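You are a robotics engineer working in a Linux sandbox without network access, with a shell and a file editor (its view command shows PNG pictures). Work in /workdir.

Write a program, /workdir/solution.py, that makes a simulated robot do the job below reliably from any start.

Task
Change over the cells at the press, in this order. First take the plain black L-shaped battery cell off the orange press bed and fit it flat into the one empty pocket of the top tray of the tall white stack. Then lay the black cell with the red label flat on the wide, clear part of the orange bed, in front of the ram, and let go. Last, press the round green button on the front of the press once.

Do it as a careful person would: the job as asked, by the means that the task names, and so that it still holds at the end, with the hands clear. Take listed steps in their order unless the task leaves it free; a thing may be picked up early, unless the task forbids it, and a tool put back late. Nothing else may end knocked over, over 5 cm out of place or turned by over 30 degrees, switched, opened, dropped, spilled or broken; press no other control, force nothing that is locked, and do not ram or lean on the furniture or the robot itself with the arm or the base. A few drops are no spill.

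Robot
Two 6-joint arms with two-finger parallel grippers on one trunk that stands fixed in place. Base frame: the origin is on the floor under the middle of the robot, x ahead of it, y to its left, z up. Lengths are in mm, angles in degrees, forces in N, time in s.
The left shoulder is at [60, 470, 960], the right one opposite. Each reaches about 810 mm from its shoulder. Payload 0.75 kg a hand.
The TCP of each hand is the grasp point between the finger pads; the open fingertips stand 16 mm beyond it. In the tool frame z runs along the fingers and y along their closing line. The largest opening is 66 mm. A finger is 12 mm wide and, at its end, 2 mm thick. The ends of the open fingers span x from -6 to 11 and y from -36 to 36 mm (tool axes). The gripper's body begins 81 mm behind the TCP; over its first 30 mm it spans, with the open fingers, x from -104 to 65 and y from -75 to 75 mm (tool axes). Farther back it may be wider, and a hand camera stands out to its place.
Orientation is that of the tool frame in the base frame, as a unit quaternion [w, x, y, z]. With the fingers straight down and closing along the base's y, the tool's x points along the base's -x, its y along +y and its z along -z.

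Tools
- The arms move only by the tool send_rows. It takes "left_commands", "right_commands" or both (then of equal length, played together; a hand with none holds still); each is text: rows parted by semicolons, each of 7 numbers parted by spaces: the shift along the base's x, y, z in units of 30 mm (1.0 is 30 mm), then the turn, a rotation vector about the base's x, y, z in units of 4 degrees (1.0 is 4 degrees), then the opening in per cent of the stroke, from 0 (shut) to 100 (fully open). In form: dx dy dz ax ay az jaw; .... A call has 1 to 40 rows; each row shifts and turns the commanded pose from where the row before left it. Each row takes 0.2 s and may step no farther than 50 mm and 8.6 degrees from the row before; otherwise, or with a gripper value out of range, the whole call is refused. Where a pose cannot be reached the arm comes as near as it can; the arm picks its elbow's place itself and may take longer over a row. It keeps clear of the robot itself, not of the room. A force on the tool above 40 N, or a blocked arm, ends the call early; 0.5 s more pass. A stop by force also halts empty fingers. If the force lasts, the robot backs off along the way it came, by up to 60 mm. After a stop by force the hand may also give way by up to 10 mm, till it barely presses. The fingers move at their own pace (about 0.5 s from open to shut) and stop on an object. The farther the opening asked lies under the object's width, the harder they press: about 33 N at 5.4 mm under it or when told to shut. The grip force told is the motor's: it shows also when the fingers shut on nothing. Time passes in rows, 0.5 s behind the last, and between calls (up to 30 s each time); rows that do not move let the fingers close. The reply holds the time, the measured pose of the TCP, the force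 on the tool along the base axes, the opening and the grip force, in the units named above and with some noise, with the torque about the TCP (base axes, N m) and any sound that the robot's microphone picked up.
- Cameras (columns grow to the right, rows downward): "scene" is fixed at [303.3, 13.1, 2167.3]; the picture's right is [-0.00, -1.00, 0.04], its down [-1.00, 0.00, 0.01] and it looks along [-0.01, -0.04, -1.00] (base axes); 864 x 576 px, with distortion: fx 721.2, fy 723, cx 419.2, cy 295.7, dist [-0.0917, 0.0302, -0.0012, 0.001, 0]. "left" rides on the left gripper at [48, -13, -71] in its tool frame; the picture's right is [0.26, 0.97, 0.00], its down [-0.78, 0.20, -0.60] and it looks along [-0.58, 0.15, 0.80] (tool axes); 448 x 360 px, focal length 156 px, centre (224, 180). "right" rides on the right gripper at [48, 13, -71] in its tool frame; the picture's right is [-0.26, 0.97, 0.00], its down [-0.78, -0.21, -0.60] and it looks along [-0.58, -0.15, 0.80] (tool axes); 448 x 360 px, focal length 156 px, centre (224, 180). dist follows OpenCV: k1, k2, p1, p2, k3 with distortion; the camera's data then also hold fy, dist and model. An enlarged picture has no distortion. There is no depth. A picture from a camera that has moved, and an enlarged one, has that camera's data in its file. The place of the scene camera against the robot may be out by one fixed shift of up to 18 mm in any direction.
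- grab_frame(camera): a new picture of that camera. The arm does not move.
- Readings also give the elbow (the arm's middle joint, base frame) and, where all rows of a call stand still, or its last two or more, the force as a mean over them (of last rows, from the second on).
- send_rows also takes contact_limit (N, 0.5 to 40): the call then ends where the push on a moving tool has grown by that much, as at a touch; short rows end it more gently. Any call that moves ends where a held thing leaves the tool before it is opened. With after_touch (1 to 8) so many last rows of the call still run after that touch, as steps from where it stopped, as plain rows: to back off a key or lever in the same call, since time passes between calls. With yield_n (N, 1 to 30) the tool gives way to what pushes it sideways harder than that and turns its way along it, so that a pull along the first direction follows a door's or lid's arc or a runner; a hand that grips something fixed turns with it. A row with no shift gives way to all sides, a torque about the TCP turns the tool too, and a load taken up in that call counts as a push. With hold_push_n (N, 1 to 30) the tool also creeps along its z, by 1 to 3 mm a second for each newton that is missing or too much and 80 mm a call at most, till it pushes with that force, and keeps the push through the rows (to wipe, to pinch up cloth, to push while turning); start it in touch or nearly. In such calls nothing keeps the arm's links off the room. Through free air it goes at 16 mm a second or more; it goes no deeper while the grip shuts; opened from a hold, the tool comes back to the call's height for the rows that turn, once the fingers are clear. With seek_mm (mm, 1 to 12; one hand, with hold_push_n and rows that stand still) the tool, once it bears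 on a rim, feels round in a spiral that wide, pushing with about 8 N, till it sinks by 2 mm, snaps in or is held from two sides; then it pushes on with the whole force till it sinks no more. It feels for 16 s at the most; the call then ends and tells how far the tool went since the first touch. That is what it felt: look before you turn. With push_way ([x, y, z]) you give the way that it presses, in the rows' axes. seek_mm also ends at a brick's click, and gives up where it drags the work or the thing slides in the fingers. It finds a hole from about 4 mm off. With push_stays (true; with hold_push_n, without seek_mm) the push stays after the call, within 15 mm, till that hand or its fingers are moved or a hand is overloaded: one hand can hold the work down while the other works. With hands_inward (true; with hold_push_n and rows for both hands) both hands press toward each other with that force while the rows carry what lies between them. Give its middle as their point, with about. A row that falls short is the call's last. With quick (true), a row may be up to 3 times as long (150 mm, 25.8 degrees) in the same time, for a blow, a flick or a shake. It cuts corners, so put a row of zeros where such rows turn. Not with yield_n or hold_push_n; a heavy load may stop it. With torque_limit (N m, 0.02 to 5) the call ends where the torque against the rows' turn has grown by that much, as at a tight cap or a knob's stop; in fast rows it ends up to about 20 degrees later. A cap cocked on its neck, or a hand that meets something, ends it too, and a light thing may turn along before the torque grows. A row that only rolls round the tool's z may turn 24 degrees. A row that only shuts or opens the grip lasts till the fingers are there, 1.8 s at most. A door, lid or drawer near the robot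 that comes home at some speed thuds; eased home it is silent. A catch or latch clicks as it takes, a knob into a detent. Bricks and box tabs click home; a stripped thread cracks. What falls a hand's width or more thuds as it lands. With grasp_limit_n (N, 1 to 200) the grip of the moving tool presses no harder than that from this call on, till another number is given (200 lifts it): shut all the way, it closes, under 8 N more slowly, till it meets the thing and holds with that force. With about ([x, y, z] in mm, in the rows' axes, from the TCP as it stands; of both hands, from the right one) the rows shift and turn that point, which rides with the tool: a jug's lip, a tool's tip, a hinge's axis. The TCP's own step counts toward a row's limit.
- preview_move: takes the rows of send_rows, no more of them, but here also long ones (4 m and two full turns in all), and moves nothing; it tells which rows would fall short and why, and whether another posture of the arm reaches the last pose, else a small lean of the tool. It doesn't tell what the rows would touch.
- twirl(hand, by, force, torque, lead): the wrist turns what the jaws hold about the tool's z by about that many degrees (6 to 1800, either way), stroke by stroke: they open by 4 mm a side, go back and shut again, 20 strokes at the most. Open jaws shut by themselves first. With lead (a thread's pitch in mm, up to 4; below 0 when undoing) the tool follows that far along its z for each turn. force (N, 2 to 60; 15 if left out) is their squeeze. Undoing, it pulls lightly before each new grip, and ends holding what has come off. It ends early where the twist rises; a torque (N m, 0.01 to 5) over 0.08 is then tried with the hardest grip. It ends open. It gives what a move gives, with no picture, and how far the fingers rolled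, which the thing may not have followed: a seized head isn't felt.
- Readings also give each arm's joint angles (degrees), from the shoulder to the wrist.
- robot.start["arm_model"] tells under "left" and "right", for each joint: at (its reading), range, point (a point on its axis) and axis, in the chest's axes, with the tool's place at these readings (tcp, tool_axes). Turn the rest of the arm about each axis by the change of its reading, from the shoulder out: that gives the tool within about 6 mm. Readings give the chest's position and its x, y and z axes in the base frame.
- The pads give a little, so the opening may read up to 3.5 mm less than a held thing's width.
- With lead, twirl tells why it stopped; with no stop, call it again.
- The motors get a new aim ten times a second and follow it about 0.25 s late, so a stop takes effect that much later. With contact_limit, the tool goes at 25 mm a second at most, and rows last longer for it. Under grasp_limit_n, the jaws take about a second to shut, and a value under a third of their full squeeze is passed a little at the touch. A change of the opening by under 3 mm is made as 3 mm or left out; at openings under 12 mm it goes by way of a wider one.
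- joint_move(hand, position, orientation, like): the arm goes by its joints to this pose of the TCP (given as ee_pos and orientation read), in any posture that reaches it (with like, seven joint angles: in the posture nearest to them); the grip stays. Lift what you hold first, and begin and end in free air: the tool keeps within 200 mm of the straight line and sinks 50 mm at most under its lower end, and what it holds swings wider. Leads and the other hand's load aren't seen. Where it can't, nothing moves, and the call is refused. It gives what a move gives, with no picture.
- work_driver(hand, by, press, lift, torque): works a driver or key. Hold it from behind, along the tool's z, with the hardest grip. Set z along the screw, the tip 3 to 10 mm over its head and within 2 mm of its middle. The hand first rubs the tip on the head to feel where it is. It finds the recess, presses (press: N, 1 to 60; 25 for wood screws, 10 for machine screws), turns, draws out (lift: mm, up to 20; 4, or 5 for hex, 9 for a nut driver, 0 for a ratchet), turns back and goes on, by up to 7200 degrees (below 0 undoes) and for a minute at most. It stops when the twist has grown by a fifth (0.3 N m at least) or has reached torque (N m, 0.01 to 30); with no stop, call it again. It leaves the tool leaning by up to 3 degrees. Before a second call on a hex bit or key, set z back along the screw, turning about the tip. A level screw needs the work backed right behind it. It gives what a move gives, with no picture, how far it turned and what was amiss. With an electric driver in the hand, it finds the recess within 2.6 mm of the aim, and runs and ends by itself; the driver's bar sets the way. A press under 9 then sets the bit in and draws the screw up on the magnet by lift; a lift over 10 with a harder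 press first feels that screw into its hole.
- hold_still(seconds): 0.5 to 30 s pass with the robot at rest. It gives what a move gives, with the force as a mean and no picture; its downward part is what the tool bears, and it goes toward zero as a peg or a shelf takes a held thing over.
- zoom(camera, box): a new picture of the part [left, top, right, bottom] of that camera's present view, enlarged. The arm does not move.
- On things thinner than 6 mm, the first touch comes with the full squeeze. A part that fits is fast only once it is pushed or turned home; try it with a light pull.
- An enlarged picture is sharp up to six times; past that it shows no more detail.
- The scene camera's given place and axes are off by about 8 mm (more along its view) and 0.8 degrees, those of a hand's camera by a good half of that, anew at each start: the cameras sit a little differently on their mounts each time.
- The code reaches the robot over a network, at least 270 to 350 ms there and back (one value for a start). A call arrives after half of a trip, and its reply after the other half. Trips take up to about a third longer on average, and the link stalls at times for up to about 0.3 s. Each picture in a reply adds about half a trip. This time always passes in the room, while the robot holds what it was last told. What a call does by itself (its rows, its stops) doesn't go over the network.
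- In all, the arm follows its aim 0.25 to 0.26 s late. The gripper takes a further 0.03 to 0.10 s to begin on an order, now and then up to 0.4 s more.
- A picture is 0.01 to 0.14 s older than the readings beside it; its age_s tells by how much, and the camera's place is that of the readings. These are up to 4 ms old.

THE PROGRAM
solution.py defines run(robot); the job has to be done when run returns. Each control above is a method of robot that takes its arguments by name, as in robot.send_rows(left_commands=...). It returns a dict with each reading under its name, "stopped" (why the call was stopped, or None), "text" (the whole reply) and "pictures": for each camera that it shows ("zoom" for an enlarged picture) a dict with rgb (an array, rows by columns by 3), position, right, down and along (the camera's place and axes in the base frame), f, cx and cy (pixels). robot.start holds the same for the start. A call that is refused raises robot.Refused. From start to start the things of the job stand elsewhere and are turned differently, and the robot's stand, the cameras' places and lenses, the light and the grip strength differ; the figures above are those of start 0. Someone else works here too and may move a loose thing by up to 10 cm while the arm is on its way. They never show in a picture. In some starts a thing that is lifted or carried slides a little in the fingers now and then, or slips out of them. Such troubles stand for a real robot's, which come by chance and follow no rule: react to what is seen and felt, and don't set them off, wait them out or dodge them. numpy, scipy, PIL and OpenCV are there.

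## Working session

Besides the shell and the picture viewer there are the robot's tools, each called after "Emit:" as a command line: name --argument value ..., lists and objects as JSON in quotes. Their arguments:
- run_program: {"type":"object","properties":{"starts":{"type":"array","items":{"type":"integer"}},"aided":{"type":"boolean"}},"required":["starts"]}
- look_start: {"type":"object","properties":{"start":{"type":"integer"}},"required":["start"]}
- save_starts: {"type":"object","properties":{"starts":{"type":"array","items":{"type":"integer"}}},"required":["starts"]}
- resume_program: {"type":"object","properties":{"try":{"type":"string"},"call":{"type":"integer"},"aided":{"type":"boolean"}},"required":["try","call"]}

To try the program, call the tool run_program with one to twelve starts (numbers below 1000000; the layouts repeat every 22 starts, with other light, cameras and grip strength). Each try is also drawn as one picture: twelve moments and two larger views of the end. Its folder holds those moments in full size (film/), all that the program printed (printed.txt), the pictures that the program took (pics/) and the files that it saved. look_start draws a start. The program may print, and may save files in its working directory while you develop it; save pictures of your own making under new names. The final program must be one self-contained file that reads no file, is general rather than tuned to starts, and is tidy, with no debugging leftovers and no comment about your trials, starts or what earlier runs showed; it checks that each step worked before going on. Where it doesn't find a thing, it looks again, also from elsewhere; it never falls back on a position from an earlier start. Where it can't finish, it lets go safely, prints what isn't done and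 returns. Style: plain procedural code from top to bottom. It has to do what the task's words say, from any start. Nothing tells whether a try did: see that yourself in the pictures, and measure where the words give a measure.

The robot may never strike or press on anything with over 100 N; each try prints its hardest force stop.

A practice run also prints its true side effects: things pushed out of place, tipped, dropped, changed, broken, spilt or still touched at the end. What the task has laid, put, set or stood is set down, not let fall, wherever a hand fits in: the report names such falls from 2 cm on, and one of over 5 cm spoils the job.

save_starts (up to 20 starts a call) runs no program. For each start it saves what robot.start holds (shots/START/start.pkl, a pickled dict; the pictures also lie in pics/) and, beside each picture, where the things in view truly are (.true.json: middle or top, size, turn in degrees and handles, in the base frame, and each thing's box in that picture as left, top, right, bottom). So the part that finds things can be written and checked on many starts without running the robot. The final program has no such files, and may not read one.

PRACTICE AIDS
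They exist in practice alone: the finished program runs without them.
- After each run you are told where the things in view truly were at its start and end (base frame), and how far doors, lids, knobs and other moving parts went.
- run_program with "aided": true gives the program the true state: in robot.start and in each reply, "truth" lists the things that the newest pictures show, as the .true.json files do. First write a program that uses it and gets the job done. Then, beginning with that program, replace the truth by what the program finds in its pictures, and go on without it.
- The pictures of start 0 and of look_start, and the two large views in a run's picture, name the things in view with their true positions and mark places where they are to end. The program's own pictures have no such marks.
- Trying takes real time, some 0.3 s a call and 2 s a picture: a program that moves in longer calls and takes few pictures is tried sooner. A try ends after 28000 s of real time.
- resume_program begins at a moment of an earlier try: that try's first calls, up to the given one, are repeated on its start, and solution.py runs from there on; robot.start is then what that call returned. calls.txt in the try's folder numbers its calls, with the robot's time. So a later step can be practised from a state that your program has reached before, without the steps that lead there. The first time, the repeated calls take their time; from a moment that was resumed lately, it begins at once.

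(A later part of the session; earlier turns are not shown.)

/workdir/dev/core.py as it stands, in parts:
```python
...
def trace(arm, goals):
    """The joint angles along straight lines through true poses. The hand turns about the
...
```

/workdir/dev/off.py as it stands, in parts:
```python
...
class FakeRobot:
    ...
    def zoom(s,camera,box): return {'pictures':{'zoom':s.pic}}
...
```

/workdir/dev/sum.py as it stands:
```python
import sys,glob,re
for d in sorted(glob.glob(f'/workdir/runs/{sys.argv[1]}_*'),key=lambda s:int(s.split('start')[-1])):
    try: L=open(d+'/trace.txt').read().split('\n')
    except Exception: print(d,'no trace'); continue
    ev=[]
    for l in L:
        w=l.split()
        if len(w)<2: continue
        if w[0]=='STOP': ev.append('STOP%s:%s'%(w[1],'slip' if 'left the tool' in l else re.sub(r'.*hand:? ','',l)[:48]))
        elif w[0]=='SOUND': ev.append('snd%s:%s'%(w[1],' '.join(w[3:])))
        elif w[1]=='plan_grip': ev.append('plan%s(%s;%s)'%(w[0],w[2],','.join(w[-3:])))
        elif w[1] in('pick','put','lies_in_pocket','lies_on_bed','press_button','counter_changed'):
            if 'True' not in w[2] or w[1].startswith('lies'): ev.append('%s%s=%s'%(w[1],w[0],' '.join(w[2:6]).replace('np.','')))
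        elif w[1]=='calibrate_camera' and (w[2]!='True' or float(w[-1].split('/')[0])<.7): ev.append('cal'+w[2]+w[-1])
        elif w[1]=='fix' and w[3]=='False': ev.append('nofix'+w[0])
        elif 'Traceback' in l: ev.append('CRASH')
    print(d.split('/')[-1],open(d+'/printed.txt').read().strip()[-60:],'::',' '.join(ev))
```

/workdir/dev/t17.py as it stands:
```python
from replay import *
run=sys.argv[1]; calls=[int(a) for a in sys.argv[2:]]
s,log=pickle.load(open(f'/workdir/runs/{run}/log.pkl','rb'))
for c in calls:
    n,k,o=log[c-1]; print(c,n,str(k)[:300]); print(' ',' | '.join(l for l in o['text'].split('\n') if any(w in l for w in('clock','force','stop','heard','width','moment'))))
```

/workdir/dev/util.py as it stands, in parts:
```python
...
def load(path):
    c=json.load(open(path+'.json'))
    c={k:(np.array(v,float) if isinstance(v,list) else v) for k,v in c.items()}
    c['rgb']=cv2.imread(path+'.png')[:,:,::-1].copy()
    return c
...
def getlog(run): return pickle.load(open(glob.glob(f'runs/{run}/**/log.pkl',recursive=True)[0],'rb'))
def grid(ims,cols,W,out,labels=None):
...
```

View /workdir/v/a.png

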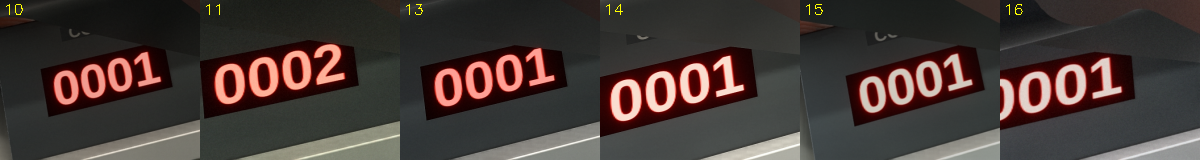

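Emit:
run_program --starts '[17,18,19,20,21,22,23,29]'

```text
start 17: the program ran to its end; ended at 203 s after 83 calls; force stops 0; side effects: none; picture: runs/022_start17/film.png
truly, at the start (base frame, mm): battery cell middle [440.0, 56.0, 877.0], turned -153.0 degrees; top tray middle right pocket top [429.0, 251.0, 860.0], turned -89.0 degrees; red-flagged battery cell middle [390.0, -290.0, 762.0], turned -90.0 degrees; orange press bed top [425.0, 48.0, 875.0], turned -90.0 degrees; green press button middle [368.0, -60.0, 836.0], slid to -0.0 (shut 0.0, open 3.0); cell tabs middle [368.0, 219.0, 863.0], turned to 12.7 degrees (shut 0.0, open 20.0); battery cell middle [330.0, 249.0, 862.0], turned -89.0 degrees; cell tabs middle [429.0, 9.0, 878.0], turned to 18.0 degrees (shut 0.0, open 20.0); cell tabs middle [364.0, 343.0, 863.0], turned to 17.4 degrees (shut 0.0, open 20.0); cell tray middle [426.0, 313.0, 861.0], turned -89.0 degrees; cell tray middle [426.0, 313.0, 852.0], turned -89.0 degrees; press power switch middle [348.0, -70.0, 789.0], turned to 22.0 degrees (shut -22.0, open 22.0); battery cell middle [327.0, 372.0, 862.0], turned -89.0 degrees; cell tray middle [426.0, 313.0, 842.0], turned -89.0 degrees; cell tray middle [426.0, 313.0, 833.0], turned -89.0 degrees; battery cell middle [528.0, 253.0, 862.0], turned -89.0 degrees
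truly, at the end (base frame, mm): battery cell middle [429.0, 250.0, 862.0], turned -89.0 degrees; top tray middle right pocket top [430.0, 252.0, 860.0], turned -89.0 degrees; red-flagged battery cell middle [424.0, 44.0, 877.0], turned -90.0 degrees; orange press bed top [425.0, 48.0, 875.0], turned -90.0 degrees; green press button middle [368.0, -60.0, 836.0], slid to -0.0 (shut 0.0, open 3.0); battery cell middle [327.0, 373.0, 862.0], turned -88.0 degrees; battery cell middle [426.0, 376.0, 862.0], turned -88.0 degrees; cell tabs middle [365.0, 343.0, 863.0], turned to 17.3 degrees (shut 0.0, open 20.0); cell tabs middle [464.0, 346.0, 863.0], turned to 17.4 degrees (shut 0.0, open 20.0); cell tray middle [428.0, 313.0, 861.0], turned -89.0 degrees; battery cell middle [525.0, 377.0, 862.0], turned -89.0 degrees; cell tray middle [428.0, 313.0, 852.0], turned -88.0 degrees; cell tray middle [427.0, 313.0, 842.0], turned -88.0 degrees; cell tray middle [426.0, 313.0, 833.0], turned -89.0 degrees; digital caliper middle [393.0, -390.0, 763.0], turned -167.0 degrees; cell tray middle [426.0, 313.0, 823.0], turned -89.0 degrees
truly, parts that move: green press button slides from 0 (shut) to 3 (open) mm: -0 at the start, -0 to 3 on the way, -0 at the end; cell tabs turns from 0 (shut) to 20 (open) degrees: 12.7 at the start, 12.7 to 12.7 on the way, 12.7 at the end; cell tabs turns from 0 (shut) to 20 (open) degrees: 18 at the start, 18 to 18 on the way, 18 at the end; cell tabs turns from 0 (shut) to 20 (open) degrees: 17.4 at the start, 17.4 to 17.4 on the way, 17.4 at the end; press power switch turns from -22 (shut) to 22 (open) degrees: 22 at the start, 22 to 22 on the way, 22 at the end; press ram slides from 0 (shut) to 10 (open) mm: 0 at the start, 0 to 2.8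 on the way, 0 at the end; cell tabs turns from 0 (shut) to 20 (open) degrees: 17.4 at the start, 17.4 to 17.4 on the way, 17.4 at the end; cell tabs turns from 0 (shut) to 20 (open) degrees: 16.5 at the start, 16.5 to 16.5 on the way, 16.5 at the end
Done.

start 18: the program ran to its end; ended at 201 s after 83 calls; force stops 0; side effects: none; picture: runs/022_start18/film.png
truly, at the start (base frame, mm): battery cell middle [410.0, 39.0, 877.0], turned -115.0 degrees; top tray middle right pocket top [429.0, 251.0, 860.0], turned -89.0 degrees; red-flagged battery cell middle [390.0, -290.0, 762.0], turned -90.0 degrees; orange press bed top [425.0, 48.0, 875.0], turned -90.0 degrees; green press button middle [368.0, -60.0, 836.0], slid to -0.0 (shut 0.0, open 3.0); cell tabs middle [368.0, 219.0, 863.0], turned to 12.7 degrees (shut 0.0, open 20.0); cell tabs middle [431.0, -5.0, 878.0], turned to 18.0 degrees (shut 0.0, open 20.0); battery cell middle [330.0, 249.0, 862.0], turned -89.0 degrees; press ram middle [529.0, 0.0, 931.0], slid to 0.0 (shut 0.0, open 10.0); press power switch middle [348.0, -70.0, 789.0], turned to 22.0 degrees (shut -22.0, open 22.0); cell tray middle [426.0, 313.0, 861.0], turned -89.0 degrees; battery cell middle [528.0, 253.0, 862.0], turned -89.0 degrees; cell tabs middle [364.0, 343.0, 863.0], turned to 17.4 degrees (shut 0.0, open 20.0); cell tray middle [426.0, 313.0, 852.0], turned -89.0 degrees; cell tray middle [426.0, 313.0, 842.0], turned -89.0 degrees; cell tray middle [426.0, 313.0, 833.0], turned -89.0 degrees
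truly, at the end (base frame, mm): battery cell middle [428.0, 251.0, 862.0], turned -88.0 degrees; top tray middle right pocket top [430.0, 251.0, 860.0], turned -88.0 degrees; red-flagged battery cell middle [425.0, 47.0, 877.0], turned -90.0 degrees; orange press bed top [425.0, 48.0, 875.0], turned -90.0 degrees; green press button middle [368.0, -60.0, 836.0], slid to -0.0 (shut 0.0, open 3.0); battery cell middle [327.0, 372.0, 862.0], turned -88.0 degrees; battery cell middle [426.0, 375.0, 862.0], turned -88.0 degrees; cell tabs middle [365.0, 343.0, 863.0], turned to 17.4 degrees (shut 0.0, open 20.0); cell tabs middle [464.0, 345.0, 863.0], turned to 17.4 degrees (shut 0.0, open 20.0); cell tray middle [427.0, 313.0, 861.0], turned -88.0 degrees; battery cell middle [525.0, 377.0, 862.0], turned -89.0 degrees; cell tray middle [426.0, 313.0, 852.0], turned -89.0 degrees; cell tray middle [426.0, 313.0, 842.0], turned -89.0 degrees; cell tray middle [426.0, 313.0, 833.0], turned -89.0 degrees; cell tray middle [426.0, 313.0, 823.0], turned -89.0 degrees; digital caliper middle [393.0, -390.0, 763.0], turned -167.0 degrees
truly, parts that move: green press button slides from 0 (shut) to 3 (open) mm: -0 at the start, -0 to 3 on the way, -0 at the end; cell tabs turns from 0 (shut) to 20 (open) degrees: 12.7 at the start, 12.7 to 12.7 on the way, 12.7 at the end; cell tabs turns from 0 (shut) to 20 (open) degrees: 18 at the start, 18 to 18 on the way, 18 at the end; press ram slides from 0 (shut) to 10 (open) mm: 0 at the start, 0 to 0.4 on the way, 0 at the end; press power switch turns from -22 (shut) to 22 (open) degrees: 22 at the start, 22 to 22 on the way, 22 at the end; cell tabs turns from 0 (shut) to 20 (open) degrees: 17.4 at the start, 17.4 to 17.4 on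 the way, 17.4 at the end; cell tabs turns from 0 (shut) to 20 (open) degrees: 17.4 at the start, 17.4 to 17.4 on the way, 17.4 at the end; cell tabs turns from 0 (shut) to 20 (open) degrees: -0 at the start, -0 to -0 on the way, -0 at the end
Done.

start 19: the program ran to its end; ended at 213 s after 87 calls; force stops 0; side effects: none; picture: runs/022_start19/film.png
truly, at the start (base frame, mm): battery cell middle [425.0, 41.0, 877.0], turned -146.0 degrees; top tray middle right pocket top [429.0, 251.0, 860.0], turned -89.0 degrees; red-flagged battery cell middle [390.0, -290.0, 762.0], turned -90.0 degrees; orange press bed top [425.0, 48.0, 875.0], turned -90.0 degrees; green press button middle [368.0, -60.0, 836.0], slid to -0.0 (shut 0.0, open 3.0); cell tabs middle [420.0, -7.0, 878.0], turned to 18.0 degrees (shut 0.0, open 20.0); battery cell middle [330.0, 249.0, 862.0], turned -89.0 degrees; cell tabs middle [368.0, 219.0, 863.0], turned to 12.7 degrees (shut 0.0, open 20.0); press power switch middle [348.0, -70.0, 789.0], turned to 22.0 degrees (shut -22.0, open 22.0); press ram middle [529.0, 0.0, 931.0], slid to 0.0 (shut 0.0, open 10.0); battery cell middle [327.0, 372.0, 862.0], turned -89.0 degrees; cell tray middle [426.0, 313.0, 861.0], turned -89.0 degrees; cell tray middle [426.0, 313.0, 852.0], turned -89.0 degrees; cell tray middle [426.0, 313.0, 842.0], turned -89.0 degrees; cell tray middle [426.0, 313.0, 833.0], turned -89.0 degrees; cell tray middle [426.0, 313.0, 823.0], turned -89.0 degrees
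truly, at the end (base frame, mm): battery cell middle [429.0, 251.0, 862.0], turned -88.0 degrees; top tray middle right pocket top [431.0, 251.0, 860.0], turned -88.0 degrees; red-flagged battery cell middle [426.0, 46.0, 877.0], turned -90.0 degrees; orange press bed top [425.0, 48.0, 875.0], turned -90.0 degrees; green press button middle [368.0, -60.0, 836.0], slid to -0.0 (shut 0.0, open 3.0); battery cell middle [328.0, 372.0, 862.0], turned -88.0 degrees; battery cell middle [427.0, 375.0, 862.0], turned -89.0 degrees; cell tabs middle [366.0, 343.0, 863.0], turned to 17.3 degrees (shut 0.0, open 20.0); cell tabs middle [465.0, 345.0, 863.0], turned to 17.3 degrees (shut 0.0, open 20.0); battery cell middle [525.0, 377.0, 862.0], turned -89.0 degrees; cell tray middle [428.0, 313.0, 861.0], turned -88.0 degrees; cell tray middle [429.0, 312.0, 852.0], turned -88.0 degrees; cell tray middle [427.0, 313.0, 842.0], turned -88.0 degrees; digital caliper middle [393.0, -390.0, 763.0], turned -167.0 degrees; cell tray middle [426.0, 313.0, 833.0], turned -89.0 degrees; caliper thumb wheel middle [439.0, -384.0, 766.0], turned to 38.2 degrees (shut 0.0, open 360.0)
truly, parts that move: green press button slides from 0 (shut) to 3 (open) mm: -0 at the start, -0 to 3 on the way, -0 at the end; cell tabs turns from 0 (shut) to 20 (open) degrees: 18 at the start, 18 to 18 on the way, 18 at the end; cell tabs turns from 0 (shut) to 20 (open) degrees: 12.7 at the start, 12.7 to 12.7 on the way, 12.7 at the end; press power switch turns from -22 (shut) to 22 (open) degrees: 22 at the start, 22 to 22 on the way, 22 at the end; press ram slides from 0 (shut) to 10 (open) mm: 0 at the start, 0 to 1.8 on the way, 0 at the end; cell tabs turns from 0 (shut) to 20 (open) degrees: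 18 at the start, -0.2 to 18 on the way, 17.4 at the end; cell tabs turns from 0 (shut) to 20 (open) degrees: 17.4 at the start, 17.4 to 17.4 on the way, 17.4 at the end; cell tabs turns from 0 (shut) to 20 (open) degrees: 17.4 at the start, 17.4 to 17.4 on the way, 17.4 at the end
Done.

start 20: the program ran to its end; ended at 209 s after 85 calls; force stops 0; side effects: none; picture: runs/022_start20/film.png
truly, at the start (base frame, mm): battery cell middle [417.0, 61.0, 877.0], turned 35.0 degrees; top tray middle right pocket top [429.0, 251.0, 860.0], turned -89.0 degrees; red-flagged battery cell middle [390.0, -290.0, 762.0], turned -90.0 degrees; orange press bed top [425.0, 48.0, 875.0], turned -90.0 degrees; green press button middle [368.0, -60.0, 836.0], slid to -0.0 (shut 0.0, open 3.0); battery cell middle [330.0, 249.0, 862.0], turned -89.0 degrees; cell tabs middle [421.0, 109.0, 878.0], turned to 18.0 degrees (shut 0.0, open 20.0); cell tabs middle [368.0, 219.0, 863.0], turned to 12.7 degrees (shut 0.0, open 20.0); press power switch middle [348.0, -70.0, 789.0], turned to 22.0 degrees (shut -22.0, open 22.0); press ram middle [529.0, 0.0, 931.0], slid to 0.0 (shut 0.0, open 10.0); cell tabs middle [364.0, 343.0, 863.0], turned to 17.4 degrees (shut 0.0, open 20.0); battery cell middle [327.0, 372.0, 862.0], turned -89.0 degrees; cell tray middle [426.0, 313.0, 861.0], turned -89.0 degrees; cell tray middle [426.0, 313.0, 852.0], turned -89.0 degrees; cell tray middle [426.0, 313.0, 842.0], turned -89.0 degrees; cell tray middle [426.0, 313.0, 833.0], turned -89.0 degrees
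truly, at the end (base frame, mm): battery cell middle [430.0, 250.0, 862.0], turned -88.0 degrees; top tray middle right pocket top [430.0, 250.0, 860.0], turned -89.0 degrees; red-flagged battery cell middle [426.0, 47.0, 877.0], turned -90.0 degrees; orange press bed top [425.0, 48.0, 875.0], turned -90.0 degrees; green press button middle [368.0, -60.0, 836.0], slid to -0.0 (shut 0.0, open 3.0); battery cell middle [327.0, 372.0, 862.0], turned -88.0 degrees; cell tabs middle [365.0, 342.0, 863.0], turned to 17.3 degrees (shut 0.0, open 20.0); battery cell middle [426.0, 374.0, 862.0], turned -88.0 degrees; cell tabs middle [464.0, 345.0, 863.0], turned to 17.3 degrees (shut 0.0, open 20.0); cell tray middle [427.0, 312.0, 861.0], turned -89.0 degrees; cell tray middle [427.0, 312.0, 852.0], turned -89.0 degrees; battery cell middle [525.0, 376.0, 862.0], turned -89.0 degrees; cell tray middle [426.0, 313.0, 842.0], turned -89.0 degrees; digital caliper middle [393.0, -390.0, 763.0], turned -167.0 degrees; cell tray middle [426.0, 312.0, 833.0], turned -89.0 degrees; cell tray middle [426.0, 313.0, 823.0], turned -89.0 degrees
truly, parts that move: green press button slides from 0 (shut) to 3 (open) mm: -0 at the start, -0 to 3 on the way, -0 at the end; cell tabs turns from 0 (shut) to 20 (open) degrees: 18 at the start, 18 to 18 on the way, 18 at the end; cell tabs turns from 0 (shut) to 20 (open) degrees: 12.7 at the start, 12.7 to 12.7 on the way, 12.7 at the end; press power switch turns from -22 (shut) to 22 (open) degrees: 22 at the start, 22 to 22 on the way, 22 at the end; press ram slides from 0 (shut) to 10 (open) mm: 0 at the start, 0 to 0.5 on the way, 0 at the end; cell tabs turns from 0 (shut) to 20 (open) degrees: 17.4 at the start, 17.4 to 17.4 on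 the way, 17.4 at the end; cell tabs turns from 0 (shut) to 20 (open) degrees: 17.4 at the start, 17.4 to 17.4 on the way, 17.4 at the end; cell tabs turns from 0 (shut) to 20 (open) degrees: 17.4 at the start, 17.4 to 17.4 on the way, 17.4 at the end
Done.

start 21: the program ran to its end; ended at 207 s after 85 calls; force stops 0; side effects: none; picture: runs/022_start21/film.png
truly, at the start (base frame, mm): battery cell middle [431.0, 41.0, 877.0], turned -159.0 degrees; top tray middle right pocket top [429.0, 251.0, 860.0], turned -89.0 degrees; red-flagged battery cell middle [390.0, -290.0, 762.0], turned -90.0 degrees; orange press bed top [425.0, 48.0, 875.0], turned -90.0 degrees; green press button middle [368.0, -60.0, 836.0], slid to -0.0 (shut 0.0, open 3.0); battery cell middle [330.0, 249.0, 862.0], turned -89.0 degrees; cell tabs middle [368.0, 219.0, 863.0], turned to 12.7 degrees (shut 0.0, open 20.0); cell tabs middle [416.0, -5.0, 878.0], turned to 18.0 degrees (shut 0.0, open 20.0); press power switch middle [348.0, -70.0, 789.0], turned to 22.0 degrees (shut -22.0, open 22.0); press ram middle [529.0, 0.0, 931.0], slid to 0.0 (shut 0.0, open 10.0); cell tabs middle [364.0, 343.0, 863.0], turned to 17.4 degrees (shut 0.0, open 20.0); battery cell middle [327.0, 373.0, 862.0], turned -88.0 degrees; cell tray middle [426.0, 313.0, 861.0], turned -89.0 degrees; cell tray middle [426.0, 313.0, 852.0], turned -89.0 degrees; cell tray middle [426.0, 313.0, 842.0], turned -89.0 degrees; cell tray middle [426.0, 313.0, 833.0], turned -89.0 degrees
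truly, at the end (base frame, mm): battery cell middle [429.0, 250.0, 862.0], turned -88.0 degrees; top tray middle right pocket top [431.0, 251.0, 860.0], turned -88.0 degrees; red-flagged battery cell middle [425.0, 48.0, 877.0], turned -90.0 degrees; orange press bed top [425.0, 48.0, 875.0], turned -90.0 degrees; green press button middle [368.0, -60.0, 836.0], slid to -0.0 (shut 0.0, open 3.0); battery cell middle [329.0, 372.0, 862.0], turned -88.0 degrees; battery cell middle [427.0, 375.0, 862.0], turned -88.0 degrees; cell tabs middle [366.0, 342.0, 863.0], turned to 17.4 degrees (shut 0.0, open 20.0); cell tabs middle [465.0, 345.0, 863.0], turned to 17.4 degrees (shut 0.0, open 20.0); digital caliper middle [393.0, -389.0, 763.0], turned -167.0 degrees; cell tray middle [428.0, 313.0, 861.0], turned -88.0 degrees; battery cell middle [526.0, 377.0, 862.0], turned -89.0 degrees; caliper thumb wheel middle [439.0, -384.0, 766.0], turned to 38.2 degrees (shut 0.0, open 360.0); cell tray middle [428.0, 313.0, 852.0], turned -88.0 degrees; cell tray middle [427.0, 313.0, 842.0], turned -88.0 degrees; caliper slider middle [484.0, -386.0, 769.0], slid to 4.0 (shut 0.0, open 190.0)
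truly, parts that move: green press button slides from 0 (shut) to 3 (open) mm: -0 at the start, -0 to 3 on the way, -0 at the end; cell tabs turns from 0 (shut) to 20 (open) degrees: 12.7 at the start, 12.7 to 12.7 on the way, 12.7 at the end; cell tabs turns from 0 (shut) to 20 (open) degrees: 18 at the start, 18 to 18 on the way, 18 at the end; press power switch turns from -22 (shut) to 22 (open) degrees: 22 at the start, 22 to 22 on the way, 22 at the end; press ram slides from 0 (shut) to 10 (open) mm: 0 at the start, 0 to 3.1 on the way, 0 at the end; cell tabs turns from 0 (shut) to 20 (open) degrees: 17.4 at the start, 17.4 to 17.4 on the way, 17.4 at the end; cell tabs turns from 0 (shut) to 20 (open) degrees: 17.4 at the start, 17.4 to 17.4 on the way, 17.4 at the end; caliper thumb wheel turns from 0 (shut) to 360 (open) degrees: 38.2 at the start, 38.2 to 38.2 on the way, 38.2 at the end
Done.

start 22: the program ran to its end; ended at 190 s after 73 calls; force stops 0; side effects: cell spare on the floor; cell spare was dropped, not set down; picture: runs/022_start22/film.png
truly, at the start (base frame, mm): battery cell middle [430.0, 11.0, 877.0], turned -44.0 degrees; top tray middle right pocket top [429.0, 201.0, 860.0], turned -89.0 degrees; red-flagged battery cell middle [390.0, -340.0, 762.0], turned -90.0 degrees; orange press bed top [425.0, -2.0, 875.0], turned -90.0 degrees; press ram middle [529.0, -50.0, 931.0], slid to 0.0 (shut 0.0, open 10.0); press power switch middle [348.0, -120.0, 789.0], turned to 22.0 degrees (shut -22.0, open 22.0); cell tabs middle [427.0, -371.0, 762.0], turned to -0.0 degrees (shut 0.0, open 20.0); cell tabs middle [478.0, 16.0, 878.0], turned to 18.0 degrees (shut 0.0, open 20.0); digital caliper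 middle [393.0, -439.0, 763.0], turned -167.0 degrees; battery cell middle [425.0, 325.0, 862.0], turned -88.0 degrees; battery cell middle [327.0, 323.0, 862.0], turned -88.0 degrees; caliper slider middle [484.0, -436.0, 769.0], slid to 4.0 (shut 0.0, open 190.0); cell tabs middle [364.0, 293.0, 863.0], turned to 17.4 degrees (shut 0.0, open 20.0); blue tester clamp middle [714.0, 689.0, 816.0], turned to 61.9 degrees (shut 0.0, open 62.0); battery cell middle [524.0, 327.0, 862.0], turned -89.0 degrees; cell tabs middle [463.0, 295.0, 863.0], turned to 17.4 degrees (shut 0.0, open 20.0)
truly, at the end (base frame, mm): battery cell middle [427.0, 202.0, 862.0], turned -89.0 degrees; top tray middle right pocket top [429.0, 201.0, 860.0], turned -89.0 degrees; orange press bed top [425.0, -2.0, 875.0], turned -90.0 degrees; green press button middle [368.0, -110.0, 836.0], slid to -0.0 (shut 0.0, open 3.0); battery cell middle [326.0, 322.0, 862.0], turned -88.0 degrees; battery cell middle [425.0, 325.0, 862.0], turned -88.0 degrees; cell tabs middle [364.0, 293.0, 863.0], turned to 17.3 degrees (shut 0.0, open 20.0); digital caliper middle [393.0, -439.0, 763.0], turned -167.0 degrees; caliper thumb wheel middle [439.0, -434.0, 766.0], turned to 38.2 degrees (shut 0.0, open 360.0); cell tabs middle [463.0, 295.0, 863.0], turned to 17.3 degrees (shut 0.0, open 20.0); caliper slider middle [484.0, -436.0, 769.0], slid to 4.0 (shut 0.0, open 190.0); battery cell middle [524.0, 327.0, 862.0], turned -89.0 degrees; cell tray middle [426.0, 263.0, 861.0], turned -89.0 degrees; cell tray middle [427.0, 263.0, 852.0], turned -88.0 degrees; cell tray middle [426.0, 263.0, 842.0], turned -89.0 degrees; cell tray middle [426.0, 262.0, 833.0], turned -89.0 degrees
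truly, parts that move: press ram slides from 0 (shut) to 10 (open) mm: 0 at the start, 0 to 0 on the way, 0 at the end; press power switch turns from -22 (shut) to 22 (open) degrees: 22 at the start, 22 to 22 on the way, 22 at the end; cell tabs turns from 0 (shut) to 20 (open) degrees: -0 at the start, -0 to -0 on the way, -0 at the end; cell tabs turns from 0 (shut) to 20 (open) degrees: 18 at the start, 18 to 18 on the way, 18 at the end; caliper slider slides from 0 (shut) to 190 (open) mm: 4 at the start, 4 to 4 on the way, 4 at the end; cell tabs turns from 0 (shut) to 20 (open) degrees: 17.4 at the start, 17.3 to 17.4 on the way, 17.3 at the end; blue tester clamp turns from 0 (shut) to 62 (open) degrees: 61.9 at the start, 61.9 to 61.9 on the way, 61.9 at the end; cell tabs turns from 0 (shut) to 20 (open) degrees: 17.4 at the start, 17.3 to 17.4 on the way, 17.3 at the end
Not done: the red-label cell does not lie on the bed, the button is not pressed.

start 23: the program ran to its end; ended at 333 s after 156 calls; force stops 0; side effects: none; picture: runs/022_start23/film.png
truly, at the start (base frame, mm): battery cell middle [433.0, 13.0, 877.0], turned -1.0 degrees; top tray middle right pocket top [429.0, 201.0, 860.0], turned -89.0 degrees; red-flagged battery cell middle [390.0, -340.0, 762.0], turned -90.0 degrees; orange press bed top [425.0, -2.0, 875.0], turned -90.0 degrees; press ram middle [529.0, -50.0, 931.0], slid to 0.0 (shut 0.0, open 10.0); press power switch middle [348.0, -120.0, 789.0], turned to 22.0 degrees (shut -22.0, open 22.0); cell tabs middle [464.0, 50.0, 878.0], turned to 18.0 degrees (shut 0.0, open 20.0); battery cell middle [426.0, 325.0, 862.0], turned -88.0 degrees; battery cell middle [327.0, 322.0, 862.0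], turned -89.0 degrees; blue tester clamp middle [714.0, 689.0, 816.0], turned to 61.9 degrees (shut 0.0, open 62.0); cell tabs middle [364.0, 293.0, 863.0], turned to 17.4 degrees (shut 0.0, open 20.0); cell tabs middle [427.0, -371.0, 762.0], turned to -0.0 degrees (shut 0.0, open 20.0); cell tabs middle [368.0, 169.0, 863.0], turned to 12.7 degrees (shut 0.0, open 20.0); battery cell middle [524.0, 327.0, 862.0], turned -89.0 degrees; orange gauge lifter middle [638.0, 925.0, 828.0], slid to -0.0 (shut 0.0, open 20.0); cell tabs middle [463.0, 295.0, 863.0], turned to 17.4 degrees (shut 0.0, open 20.0)
truly, at the end (base frame, mm): battery cell middle [438.0, 201.0, 862.0], turned -87.0 degrees; top tray middle right pocket top [439.0, 199.0, 860.0], turned -87.0 degrees; red-flagged battery cell middle [424.0, -3.0, 877.0], turned -90.0 degrees; orange press bed top [425.0, -2.0, 875.0], turned -90.0 degrees; battery cell middle [333.0, 319.0, 862.0], turned -87.0 degrees; battery cell middle [432.0, 323.0, 862.0], turned -87.0 degrees; digital caliper middle [393.0, -440.0, 763.0], turned -167.0 degrees; cell tabs middle [371.0, 290.0, 863.0], turned to 17.2 degrees (shut 0.0, open 20.0); caliper thumb wheel middle [439.0, -434.0, 766.0], turned to 38.2 degrees (shut 0.0, open 360.0); caliper slider middle [483.0, -436.0, 769.0], slid to 4.0 (shut 0.0, open 190.0); cell tabs middle [470.0, 294.0, 863.0], turned to 17.2 degrees (shut 0.0, open 20.0); battery cell middle [531.0, 327.0, 862.0], turned -87.0 degrees; cell tray middle [435.0, 261.0, 861.0], turned -87.0 degrees; cell tray middle [434.0, 261.0, 852.0], turned -87.0 degrees; cell tray middle [433.0, 262.0, 842.0], turned -87.0 degrees; cell tray middle [432.0, 262.0, 833.0], turned -88.0 degrees
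truly, parts that move: press ram slides from 0 (shut) to 10 (open) mm: 0 at the start, 0 to 0.1 on the way, 0 at the end; press power switch turns from -22 (shut) to 22 (open) degrees: 22 at the start, 22 to 22 on the way, 22 at the end; cell tabs turns from 0 (shut) to 20 (open) degrees: 18 at the start, 18 to 18 on the way, 18 at the end; blue tester clamp turns from 0 (shut) to 62 (open) degrees: 61.9 at the start, 61.9 to 61.9 on the way, 61.9 at the end; cell tabs turns from 0 (shut) to 20 (open) degrees: 17.4 at the start, 17.3 to 17.4 on the way, 17.3 at the end; cell tabs turns from 0 (shut) to 20 (open) degrees: -0 at the start, -0 to -0 on the way, -0 at the end; cell tabs turns from 0 (shut) to 20 (open) degrees: 12.7 at the start, 12.7 to 12.7 on the way, 12.7 at the end; orange gauge lifter slides from 0 (shut) to 20 (open) mm: -0 at the start, -0 to -0 on the way, -0 at the end
Done.

start 29: the program ran to its end; ended at 193 s after 81 calls; force stops 0; side effects: none; picture: runs/022_start29/film.png
truly, at the start (base frame, mm): battery cell middle [418.0, 12.0, 877.0], turned -95.0 degrees; top tray middle right pocket top [429.0, 201.0, 860.0], turned -89.0 degrees; red-flagged battery cell middle [390.0, -340.0, 762.0], turned -90.0 degrees; orange press bed top [425.0, -2.0, 875.0], turned -90.0 degrees; green press button middle [368.0, -110.0, 836.0], slid to -0.0 (shut 0.0, open 3.0); cell tabs middle [368.0, 169.0, 863.0], turned to 12.7 degrees (shut 0.0, open 20.0); battery cell middle [330.0, 199.0, 862.0], turned -89.0 degrees; cell tabs middle [452.0, -22.0, 878.0], turned to 18.0 degrees (shut 0.0, open 20.0); press ram middle [529.0, -50.0, 931.0], slid to 0.0 (shut 0.0, open 10.0); cell tabs middle [364.0, 293.0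, 863.0], turned to 17.4 degrees (shut 0.0, open 20.0); cell tray middle [426.0, 263.0, 861.0], turned -89.0 degrees; battery cell middle [327.0, 323.0, 862.0], turned -88.0 degrees; cell tray middle [426.0, 263.0, 852.0], turned -89.0 degrees; cell tray middle [426.0, 263.0, 842.0], turned -89.0 degrees; press power switch middle [348.0, -120.0, 789.0], turned to 22.0 degrees (shut -22.0, open 22.0); cell tray middle [426.0, 263.0, 833.0], turned -89.0 degrees
truly, at the end (base frame, mm): battery cell middle [429.0, 202.0, 862.0], turned -89.0 degrees; top tray middle right pocket top [431.0, 200.0, 860.0], turned -89.0 degrees; red-flagged battery cell middle [425.0, -3.0, 877.0], turned -90.0 degrees; orange press bed top [425.0, -2.0, 875.0], turned -90.0 degrees; green press button middle [368.0, -110.0, 836.0], slid to -0.0 (shut 0.0, open 3.0); battery cell middle [329.0, 322.0, 862.0], turned -88.0 degrees; battery cell middle [427.0, 325.0, 862.0], turned -88.0 degrees; cell tabs middle [367.0, 292.0, 863.0], turned to 17.4 degrees (shut 0.0, open 20.0); digital caliper middle [393.0, -439.0, 763.0], turned -167.0 degrees; caliper power key middle [460.0, -451.0, 775.0], slid to -0.0 (shut 0.0, open 1.0); caliper zero key middle [457.0, -438.0, 775.0], slid to -0.0 (shut 0.0, open 1.0); caliper thumb wheel middle [439.0, -434.0, 766.0], turned to 38.2 degrees (shut 0.0, open 360.0); cell tabs middle [465.0, 295.0, 863.0], turned to 17.4 degrees (shut 0.0, open 20.0); cell tray middle [428.0, 262.0, 861.0], turned -89.0 degrees; battery cell middle [526.0, 326.0, 862.0], turned -89.0 degrees; caliper slider middle [484.0, -436.0, 769.0], slid to 4.0 (shut 0.0, open 190.0)
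truly, parts that move: green press button slides from 0 (shut) to 3 (open) mm: -0 at the start, -0 to 3 on the way, -0 at the end; cell tabs turns from 0 (shut) to 20 (open) degrees: 12.7 at the start, 12.7 to 12.7 on the way, 12.7 at the end; cell tabs turns from 0 (shut) to 20 (open) degrees: 18 at the start, 18 to 18 on the way, 18 at the end; press ram slides from 0 (shut) to 10 (open) mm: 0 at the start, 0 to 0.7 on the way, 0 at the end; cell tabs turns from 0 (shut) to 20 (open) degrees: 17.4 at the start, 17.4 to 17.4 on the way, 17.4 at the end; press power switch turns from -22 (shut) to 22 (open) degrees: 22 at the start, 22 to 22 on the way, 22 at the end; cell tabs turns from 0 (shut) to 20 (open) degrees: 17.4 at the start, 17.4 to 17.4 on the way, 17.4 at the end; caliper power key slides from 0 (shut) to 1 (open) mm: -0 at the start, -0 to -0 on the way, -0 at the end
Done.
```

```bash
cd /workdir; python3 dev/sum.py 022; tail -22 runs/019_start11/trace.txt | cut -c1-150; python3 dev/t17.py 019_start11 83 84 | cut -c1-420; cat > dev/t24.py <<'E'
# counter views before and after the press
from util import *
import sys,re
ims=[];lab=[]
for d in sorted(sum([glob.glob(f'runs/{r}_*') for r in sys.argv[1:]],[]),key=lambda s:int(s.split('start')[-1])):
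    s,log=pickle.load(open(d+'/log.pkl','rb'))
    T=open(d+'/trace.txt').read()
    m=re.findall(r'(\d+) measure_button',T)
    if not m: continue
    first=[l[2]['pictures']['zoom']['rgb'] for l in log[int(m[0]):] if l[0]=='zoom']
    a,b=[np.ascontiguousarray(z[::-1,::-1][70:290]) for z in (first[0],first[-1])]
    ims.append(np.vstack([a,b])); lab.append(d.split('start')[-1])
grid(ims,min(len(ims),12) if len(ims)<13 else 8,130,'v/a.png',lab)
E
python3 dev/t24.py 019 022
```

```text
022_start17 Done. :: plan12(1.3;180,22,0) lies_in_pocket33=True [ 0.8 -0.5 plan44(1.5;180,22,0) lies_on_bed65=True [ 2.5 -0.8 snd76:click
022_start18 Done. :: plan12(0.0;0,8,0) lies_in_pocket33=True [ 0. -1.1 plan44(1.3;180,22,0) lies_on_bed65=True [-0.3 -0.2 -2.4 snd76:click
022_start19 Done. :: plan12(0.8;0,-8,0) lies_in_pocket33=True [ 0.8 -0.9 plan44(1.7;180,22,0) lies_on_bed69=True [ 0.6 1.4 snd80:click
022_start20 Done. :: plan12(0.8;180,-8,0) lies_in_pocket38=True [-0.3 1. -0.2 plan48(2.4;180,22,0) lies_on_bed69=True [ 0.1 1.5 snd78:click
022_start21 Done. :: plan13(0.8;0,-8,0) lies_in_pocket34=True [ 1. -0.9 plan45(1.3;180,22,0) lies_on_bed70=True [-1.1 0.1 -2.7 snd79:click
022_start22 bel cell does not lie on the bed, the button is not pressed. :: plan13(1.3;0,22,0) lies_in_pocket38=True [-1.6 -0.6 -0. plan48(0.1;180,8,0) STOP60:slip snd60:thud thud put63=False
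022_start23 Done. :: plan13(1.3;0,22,0) pick17=False plan20(2.4;0,28,0) lies_in_pocket55=False [ 4.8 0.1 plan55(1.0;0,8,9) lies_in_pocket78=True [-0.7 -0.6 -2.2 plan87(0.1;180,8,0) STOP98:slip pick101=False plan102(0.5;180,15,0) STOP114:slip put117=False lies_on_bed122=False [109.7 -4.4 8.7 plan122(0.6;180,8,-4.5) lies_on_bed141=True [ 1.3 -1. snd150:click
022_start29 Done. :: plan13(0.0;0,8,0) lies_in_pocket36=True [-0.6 -0.9 -2.1 plan45(0.2;180,8,0) lies_on_bed66=True [ 1.1 0.4 snd75:click
 72 fix bed True [-22.7 16. 5.2 2.2 1.5 -1.7] 1.00/124
 72 measure_cell [402.7 64.2 872.8 -90.1 0. -0.8] 1.00/100
 72 lies_on_bed True [-1.2 0.7 -2.2 -0.1 0.8 0. ]
 73 move@186 r [268.7 -45. 831.7 -0. -50.6 -0. ] miss [-0.2 -3. 21.9 -2.1 -1.1 -0.9] w 66.0 e105 F [ -3. -13. 9.]
 74 move@188 r [303.7 -45. 831.7 -0. -50.6 -0. ] miss [-0.1 -1.1 -1.9 -0.2 0.2 -0.1] w 66.0 e104 F [ -3. -11. 6.]
 75 measure_button [14.4 10.3 -3.7] 1.00/45
 76 move@191 r [307.4 -34.7 846.1 -0. -50.6 0. ] miss [-0.2 0.1 -2.8 0.1 0.4 0.1] w 66.0 e102 F [-0. -2. -9.]
 78 move@193 r [330.4 -34.7 846.1 -0. -50.6 0. ] miss [ 0.5 -0.5 1. 0.4 -0.1 -0.3] w 66.0 e100 F [ -4. -11. 6.]
 79 measure_button [-1.1 -0.9 -1.7] 1.00/45
 80 move@196 r [332.1 -35.6 845. 0. -50.6 -0. ] miss [-0.3 -0.1 0.5 -0.1 -0.2 0.1] w 66.0 e101 F [-1. 3. 5.]
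 81 measure_button [0.2 0.3 0.3] 1.00/45
 82 set_opening@198 0 0.0 23.4
 SOUND 83 heard: click
 83 move@200 rT [349.7 -35.3 845.2 0. -50.6 -0. ] miss [-5.1 2.4 -0.1 0.3 0.1 0.1] w 0.0 e99 F [-11. -15. 7.]
 84 move@202 r [323.7 -35.3 845.2 0. -50.6 -0. ] miss [-0.5 1.4 0.3 0.1 -0.2 0.1] w 0.0 e101 F [ 5. 14. -10.]
 85 set_opening@204 66.0 66.0 0.0
 86 move@206 r [308.7 -35.3 845.2 0. -50.6 -0. ] miss [ 1.1 0.8 0.1 -0.1 -0.1 0.1] w 66.0 e101 F [ 4. 15. -10.]
 87 counter_changed True np.uint641110 np.uint641174
 88 move@209 r [268.7 -45. 831.7 -0. -50.6 -0. ] miss [ 4.8 1.3 2.8 0.2 -0.3 -0.2] w 66.0 e105 F [ 2. 6. -1.]
 88 press_button True
 90 move@219 r [ 330. -540. 1060. -0. -0. -0.] miss [ 2.6 4.5 8.1 1.1 0.4 -1.4] w 66.0 e97 F [-11. 2. -8.]
cpu 6.668876791
83 send_rows {'right_commands': '0.2985 0.1535 0.1292 0.2440 -0.0333 -0.0253 0.0000;0.1783 0.0117 0.0198 0.0439 0.0055 -0.0164 0.0000;0.1015 0.0055 0.0116 0.0246 0.0023 -0.0092 0.0000;0.0479 0.0023 0.0056 0.0115 0.0009 -0.0043 0.0000;0.0000 0.0000 0.0000 0.0000 0.0000 0.0000 0.0000;0.0000 0.0000 0.0000 0.0000 0.
  clock: 200.3 | left_contact_force: [-0.7, 0.1, 0.9] | left_mean force: [-0.61, -0.19, -0.22] | left_moment: [0.0, 0.01, -0.01] | left_grip_width: 66.0 | left_gripper_force: 0.0 | right_contact_force: [-10.9, -15.4, 6.8] | right_mean force: [-10.86, -15.93, 6.65] | right_moment: [-0.19, -0.2, -0.32] | right_grip_width: 0.0 | right_gripper_force: 24.1 | heard: click
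84 send_rows {'right_commands': '-0.5664 0.0451 0.4743 0.3708 -0.0929 -0.0226 0.0000;-0.2086 -0.0262 -0.0006 -0.0225 -0.0066 -0.0066 0.0000;-0.1175 -0.0164 0.0001 -0.0132 -0.0047 -0.0036 0.0000;-0.0551 -0.0081 0.0001 -0.0063 -0.0024 -0.0017 0.0000;0.0000 0.0000 0.0000 0.0000 0.0000 0.0000 0.0000;0.0000 0.0000 0.
  clock: 202.4 | left_contact_force: [-0.7, -0.3, 0.1] | left_mean force: [-0.2, -0.11, 0.11] | left_moment: [-0.01, 0.01, -0.01] | left_grip_width: 66.0 | left_gripper_force: 0.0 | right_contact_force: [4.9, 14.3, -9.6] | right_mean force: [4.87, 14.39, -9.98] | right_moment: [0.08, 0.28, 0.4] | right_grip_width: 0.0 | right_gripper_force: 24.0
```

View /workdir/v/a.png

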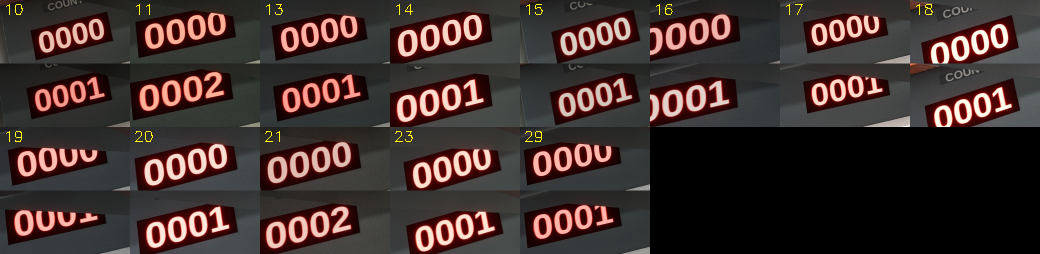

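```bash
cd /workdir; tail -18 runs/022_start21/trace.txt | head -11| cut -c1-150; python3 dev/t17.py 022_start21 79 80 | cut -c1-300; cat > solution.py <<'E'
def run(robot):
    robot.zoom(camera="right", box=[224,40,448,220])
E
```

```text
 70 lies_on_bed True [-1.1 0.1 -2.7 0. 0.7 -0. ]
 71 move@177 r [292.7 -84. 831.7 -0. -50.6 -0. ] miss [-2.5 -3. 17.2 -1.9 -1. -0.6] w 66.0 e104 F [ -2. -10. 5.]
 72 move@179 r [327.7 -84. 831.7 -0. -50.6 -0. ] miss [ 0.9 -1.2 -1.2 -0. 0.1 -0.2] w 66.0 e103 F [-3. -9. 6.]
 73 measure_button [1.8 7.2 2.5] 1.00/45
 74 move@182 r [325.2 -76.8 833.5 0. -50.6 -0. ] miss [-0.1 0.7 -0.1 -0.2 0. 0.3] w 66.0 e102 F [ -1. -14. 6.]
 76 move@184 r [348.2 -76.8 833.5 0. -50.6 -0. ] miss [ 0.8 -0.9 0.5 0.2 0. -0.1] w 66.0 e101 F [ -5. -12. 6.]
 77 measure_button [ 0.7 -0.7 0.1] 1.00/45
 78 set_opening@187 0 0.0 21.4
 SOUND 79 heard: click
 79 move@189 rT [366.1 -77.5 834.2 0. -50.6 -0. ] miss [-5. -0.4 -1.3 -0.1 -0.1 0.1] w 0.0 e100 F [-10. -15. 8.]
 80 move@191 r [340.1 -77.5 834.2 0. -50.6 -0. ] miss [-1.5 -1.1 -2.6 -0.6 0. 0.2] w 0.0 e101 F [ 4. 14. -10.]
79 send_rows {'right_commands': '0.2544 -0.0088 -0.0023 -0.0339 0.0008 0.0182 0.0000;0.1701 -0.0087 -0.0012 -0.0236 -0.0004 0.0122 0.0000;0.0966 -0.0059 -0.0005 -0.0137 -0.0005 0.0070 0.0000;0.0455 -0.0030 -0.0002 -0.0065 -0.0003 0.0033 0.0000;0.0000 0.0000 0.0000 0.0000 0.0000 0.0000 0.0000;0.0000 
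  clock: 188.8 | left_contact_force: [0.9, 0.4, 0.6] | left_mean force: [0.65, 0.35, 0.1] | left_moment: [0.02, 0.03, 0.03] | left_grip_width: 66.0 | left_gripper_force: 0.1 | right_contact_force: [-10.0, -15.1, 7.7] | right_mean force: [-10.19, -15.71, 6.88] | right_moment: [-0.14, -0.3, -0.39] | r
80 send_rows {'right_commands': '-0.5611 -0.0001 0.4519 0.3157 -0.1161 -0.0186 0.0000;-0.2098 0.0014 0.0114 0.0090 0.0075 -0.0078 0.0000;-0.1186 -0.0007 0.0066 0.0045 0.0039 -0.0044 0.0000;-0.0557 -0.0007 0.0031 0.0020 0.0018 -0.0020 0.0000;0.0000 0.0000 0.0000 0.0000 0.0000 0.0000 0.0000;0.0000 0.0
  clock: 190.9 | left_contact_force: [0.7, 0.6, -0.2] | left_mean force: [0.36, 0.2, 0.19] | left_moment: [-0.03, -0.01, -0.01] | left_grip_width: 66.0 | left_gripper_force: 0.1 | right_contact_force: [3.8, 13.8, -9.6] | right_mean force: [4.53, 13.75, -10.03] | right_moment: [0.11, 0.26, 0.39] | ri
```

Emit:
resume_program --try "019_start11" --call 83

```text
start 11: the program ran to its end; ended at 201 s after 1 calls; force stops 0; side effects: press start is still touched; picture: runs/023_start11/film.png
truly, at the start (base frame, mm): battery cell middle [415.0, 53.0, 877.0], turned -115.0 degrees; red-flagged battery cell middle [390.0, -290.0, 762.0], turned -90.0 degrees; orange press bed top [425.0, 48.0, 875.0], turned -90.0 degrees; green press button middle [368.0, -60.0, 836.0], slid to -0.0 (shut 0.0, open 3.0); cell tabs middle [436.0, 9.0, 878.0], turned to 18.0 degrees (shut 0.0, open 20.0); cell tabs middle [368.0, 219.0, 863.0], turned to 12.7 degrees (shut 0.0, open 20.0); battery cell middle [330.0, 249.0, 862.0], turned -89.0 degrees; press ram middle [529.0, 0.0, 931.0], slid to 0.0 (shut 0.0, open 10.0); press power switch middle [348.0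, -70.0, 789.0], turned to 22.0 degrees (shut -22.0, open 22.0); battery cell middle [528.0, 253.0, 862.0], turned -89.0 degrees; cell tray middle [426.0, 313.0, 861.0], turned -89.0 degrees; cell tray middle [426.0, 313.0, 852.0], turned -89.0 degrees; cell tabs middle [364.0, 343.0, 863.0], turned to 17.4 degrees (shut 0.0, open 20.0); cell tray middle [426.0, 313.0, 842.0], turned -89.0 degrees; cell tray middle [426.0, 313.0, 833.0], turned -89.0 degrees; cell tray middle [426.0, 313.0, 823.0], turned -89.0 degrees
truly, at the end (base frame, mm): battery cell middle [428.0, 250.0, 862.0], turned -89.0 degrees; top tray middle right pocket top [429.0, 251.0, 860.0], turned -89.0 degrees; red-flagged battery cell middle [426.0, 48.0, 877.0], turned -90.0 degrees; orange press bed top [425.0, 48.0, 875.0], turned -90.0 degrees; green press button middle [371.0, -60.0, 836.0], slid to 3.0 (shut 0.0, open 3.0); counter reset button middle [371.0, -8.0, 836.0], slid to -0.0 (shut 0.0, open 2.0); press power switch middle [348.0, -70.0, 789.0], turned to 22.0 degrees (shut -22.0, open 22.0); cell tabs middle [463.0, 17.0, 876.0], turned to -0.5 degrees (shut 0.0, open 20.0); press ram middle [529.0, 0.0, 931.0], slid to 0.0 (shut 0.0, open 10.0); battery cell middle [327.0, 372.0, 862.0], turned -88.0 degrees; battery cell middle [426.0, 375.0, 862.0], turned -88.0 degrees; cell tabs middle [368.0, 219.0, 863.0], turned to 12.7 degrees (shut 0.0, open 20.0); cell tabs middle [365.0, 343.0, 863.0], turned to 17.4 degrees (shut 0.0, open 20.0); cell tabs middle [464.0, 345.0, 863.0], turned to 17.4 degrees (shut 0.0, open 20.0); cell tabs middle [466.0, 220.0, 863.0], turned to 17.6 degrees (shut 0.0, open 20.0); battery cell middle [330.0, 249.0, 862.0], turned -88.0 degrees
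truly, parts that move: green press button slides from 0 (shut) to 3 (open) mm: -0 at the start, -0 to 3 on the way, 3 at the end; cell tabs turns from 0 (shut) to 20 (open) degrees: 18 at the start, 18 to 18 on the way, 18 at the end; cell tabs turns from 0 (shut) to 20 (open) degrees: 12.7 at the start, 12.7 to 12.7 on the way, 12.7 at the end; press ram slides from 0 (shut) to 10 (open) mm: 0 at the start, 0 to 1 on the way, 0 at the end; press power switch turns from -22 (shut) to 22 (open) degrees: 22 at the start, 22 to 22 on the way, 22 at the end; cell tabs turns from 0 (shut) to 20 (open) degrees: 17.4 at the start, 17.4 to 17.4 on the way, 17.4 at the end; cell tabs turns from 0 (shut) to 20 (open) degrees: 17.4 at the start, 17.4 to 17.4 on the way, 17.4 at the end; cell tabs turns from 0 (shut) to 20 (open) degrees: 18 at the start, 18 to 18 on the way, 18 at the end
```

```bash
cd /workdir; python3 - <<'E'
import sys; sys.path.insert(0,'dev')
from util import *
fs=sorted(glob.glob('runs/023_start11/pics/*zoom.png'))[-1:]
grid([cv2.imread(f)[::-1,::-1,::-1] for f in fs],1,400,'v/a.png')
E
```

```text
(no output)
```

View /workdir/v/a.png

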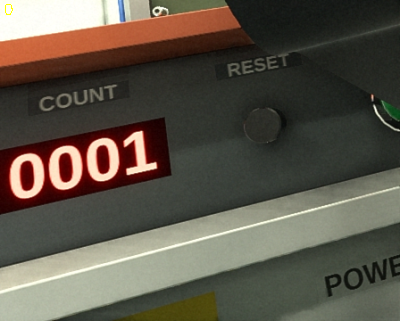

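```bash
cd /workdir; cat > dev/x4.py <<'E'
import sys; sys.path.insert(0,'dev')
from util import *
s,log=getlog('019_start11')
press=log[82][1]['right_commands']; back=log[83][1]['right_commands']
open('solution.py','w').write(f'''
import numpy as np
def run(robot):
    Z=lambda: robot.zoom(camera="right", box=[280,80,448,215])
    robot.hold_still(seconds=6); Z()
    rows="{back}".split(";")
    for r in rows[:3]:
        o=robot.send_rows(right_commands=r); print(o["right_ee_pos"],o["text"].split("\\n")[-1][:40]); Z()
    o=robot.send_rows(right_commands=";".join(rows[3:])); Z()
    print(o["right_ee_pos"])
''')
E
python3 dev/x4.py; cat > dev/strip.py <<'E'
import sys; sys.path.insert(0,'dev')
from util import *
fs=sorted(glob.glob(f'runs/{sys.argv[1]}_*/pics/*zoom.png'))[-int(sys.argv[2]):]
grid([np.ascontiguousarray(cv2.imread(f)[::-1,::-1,::-1]) for f in fs],min(len(fs),8),170,'v/a.png')
E
```

```text
(no output)
```

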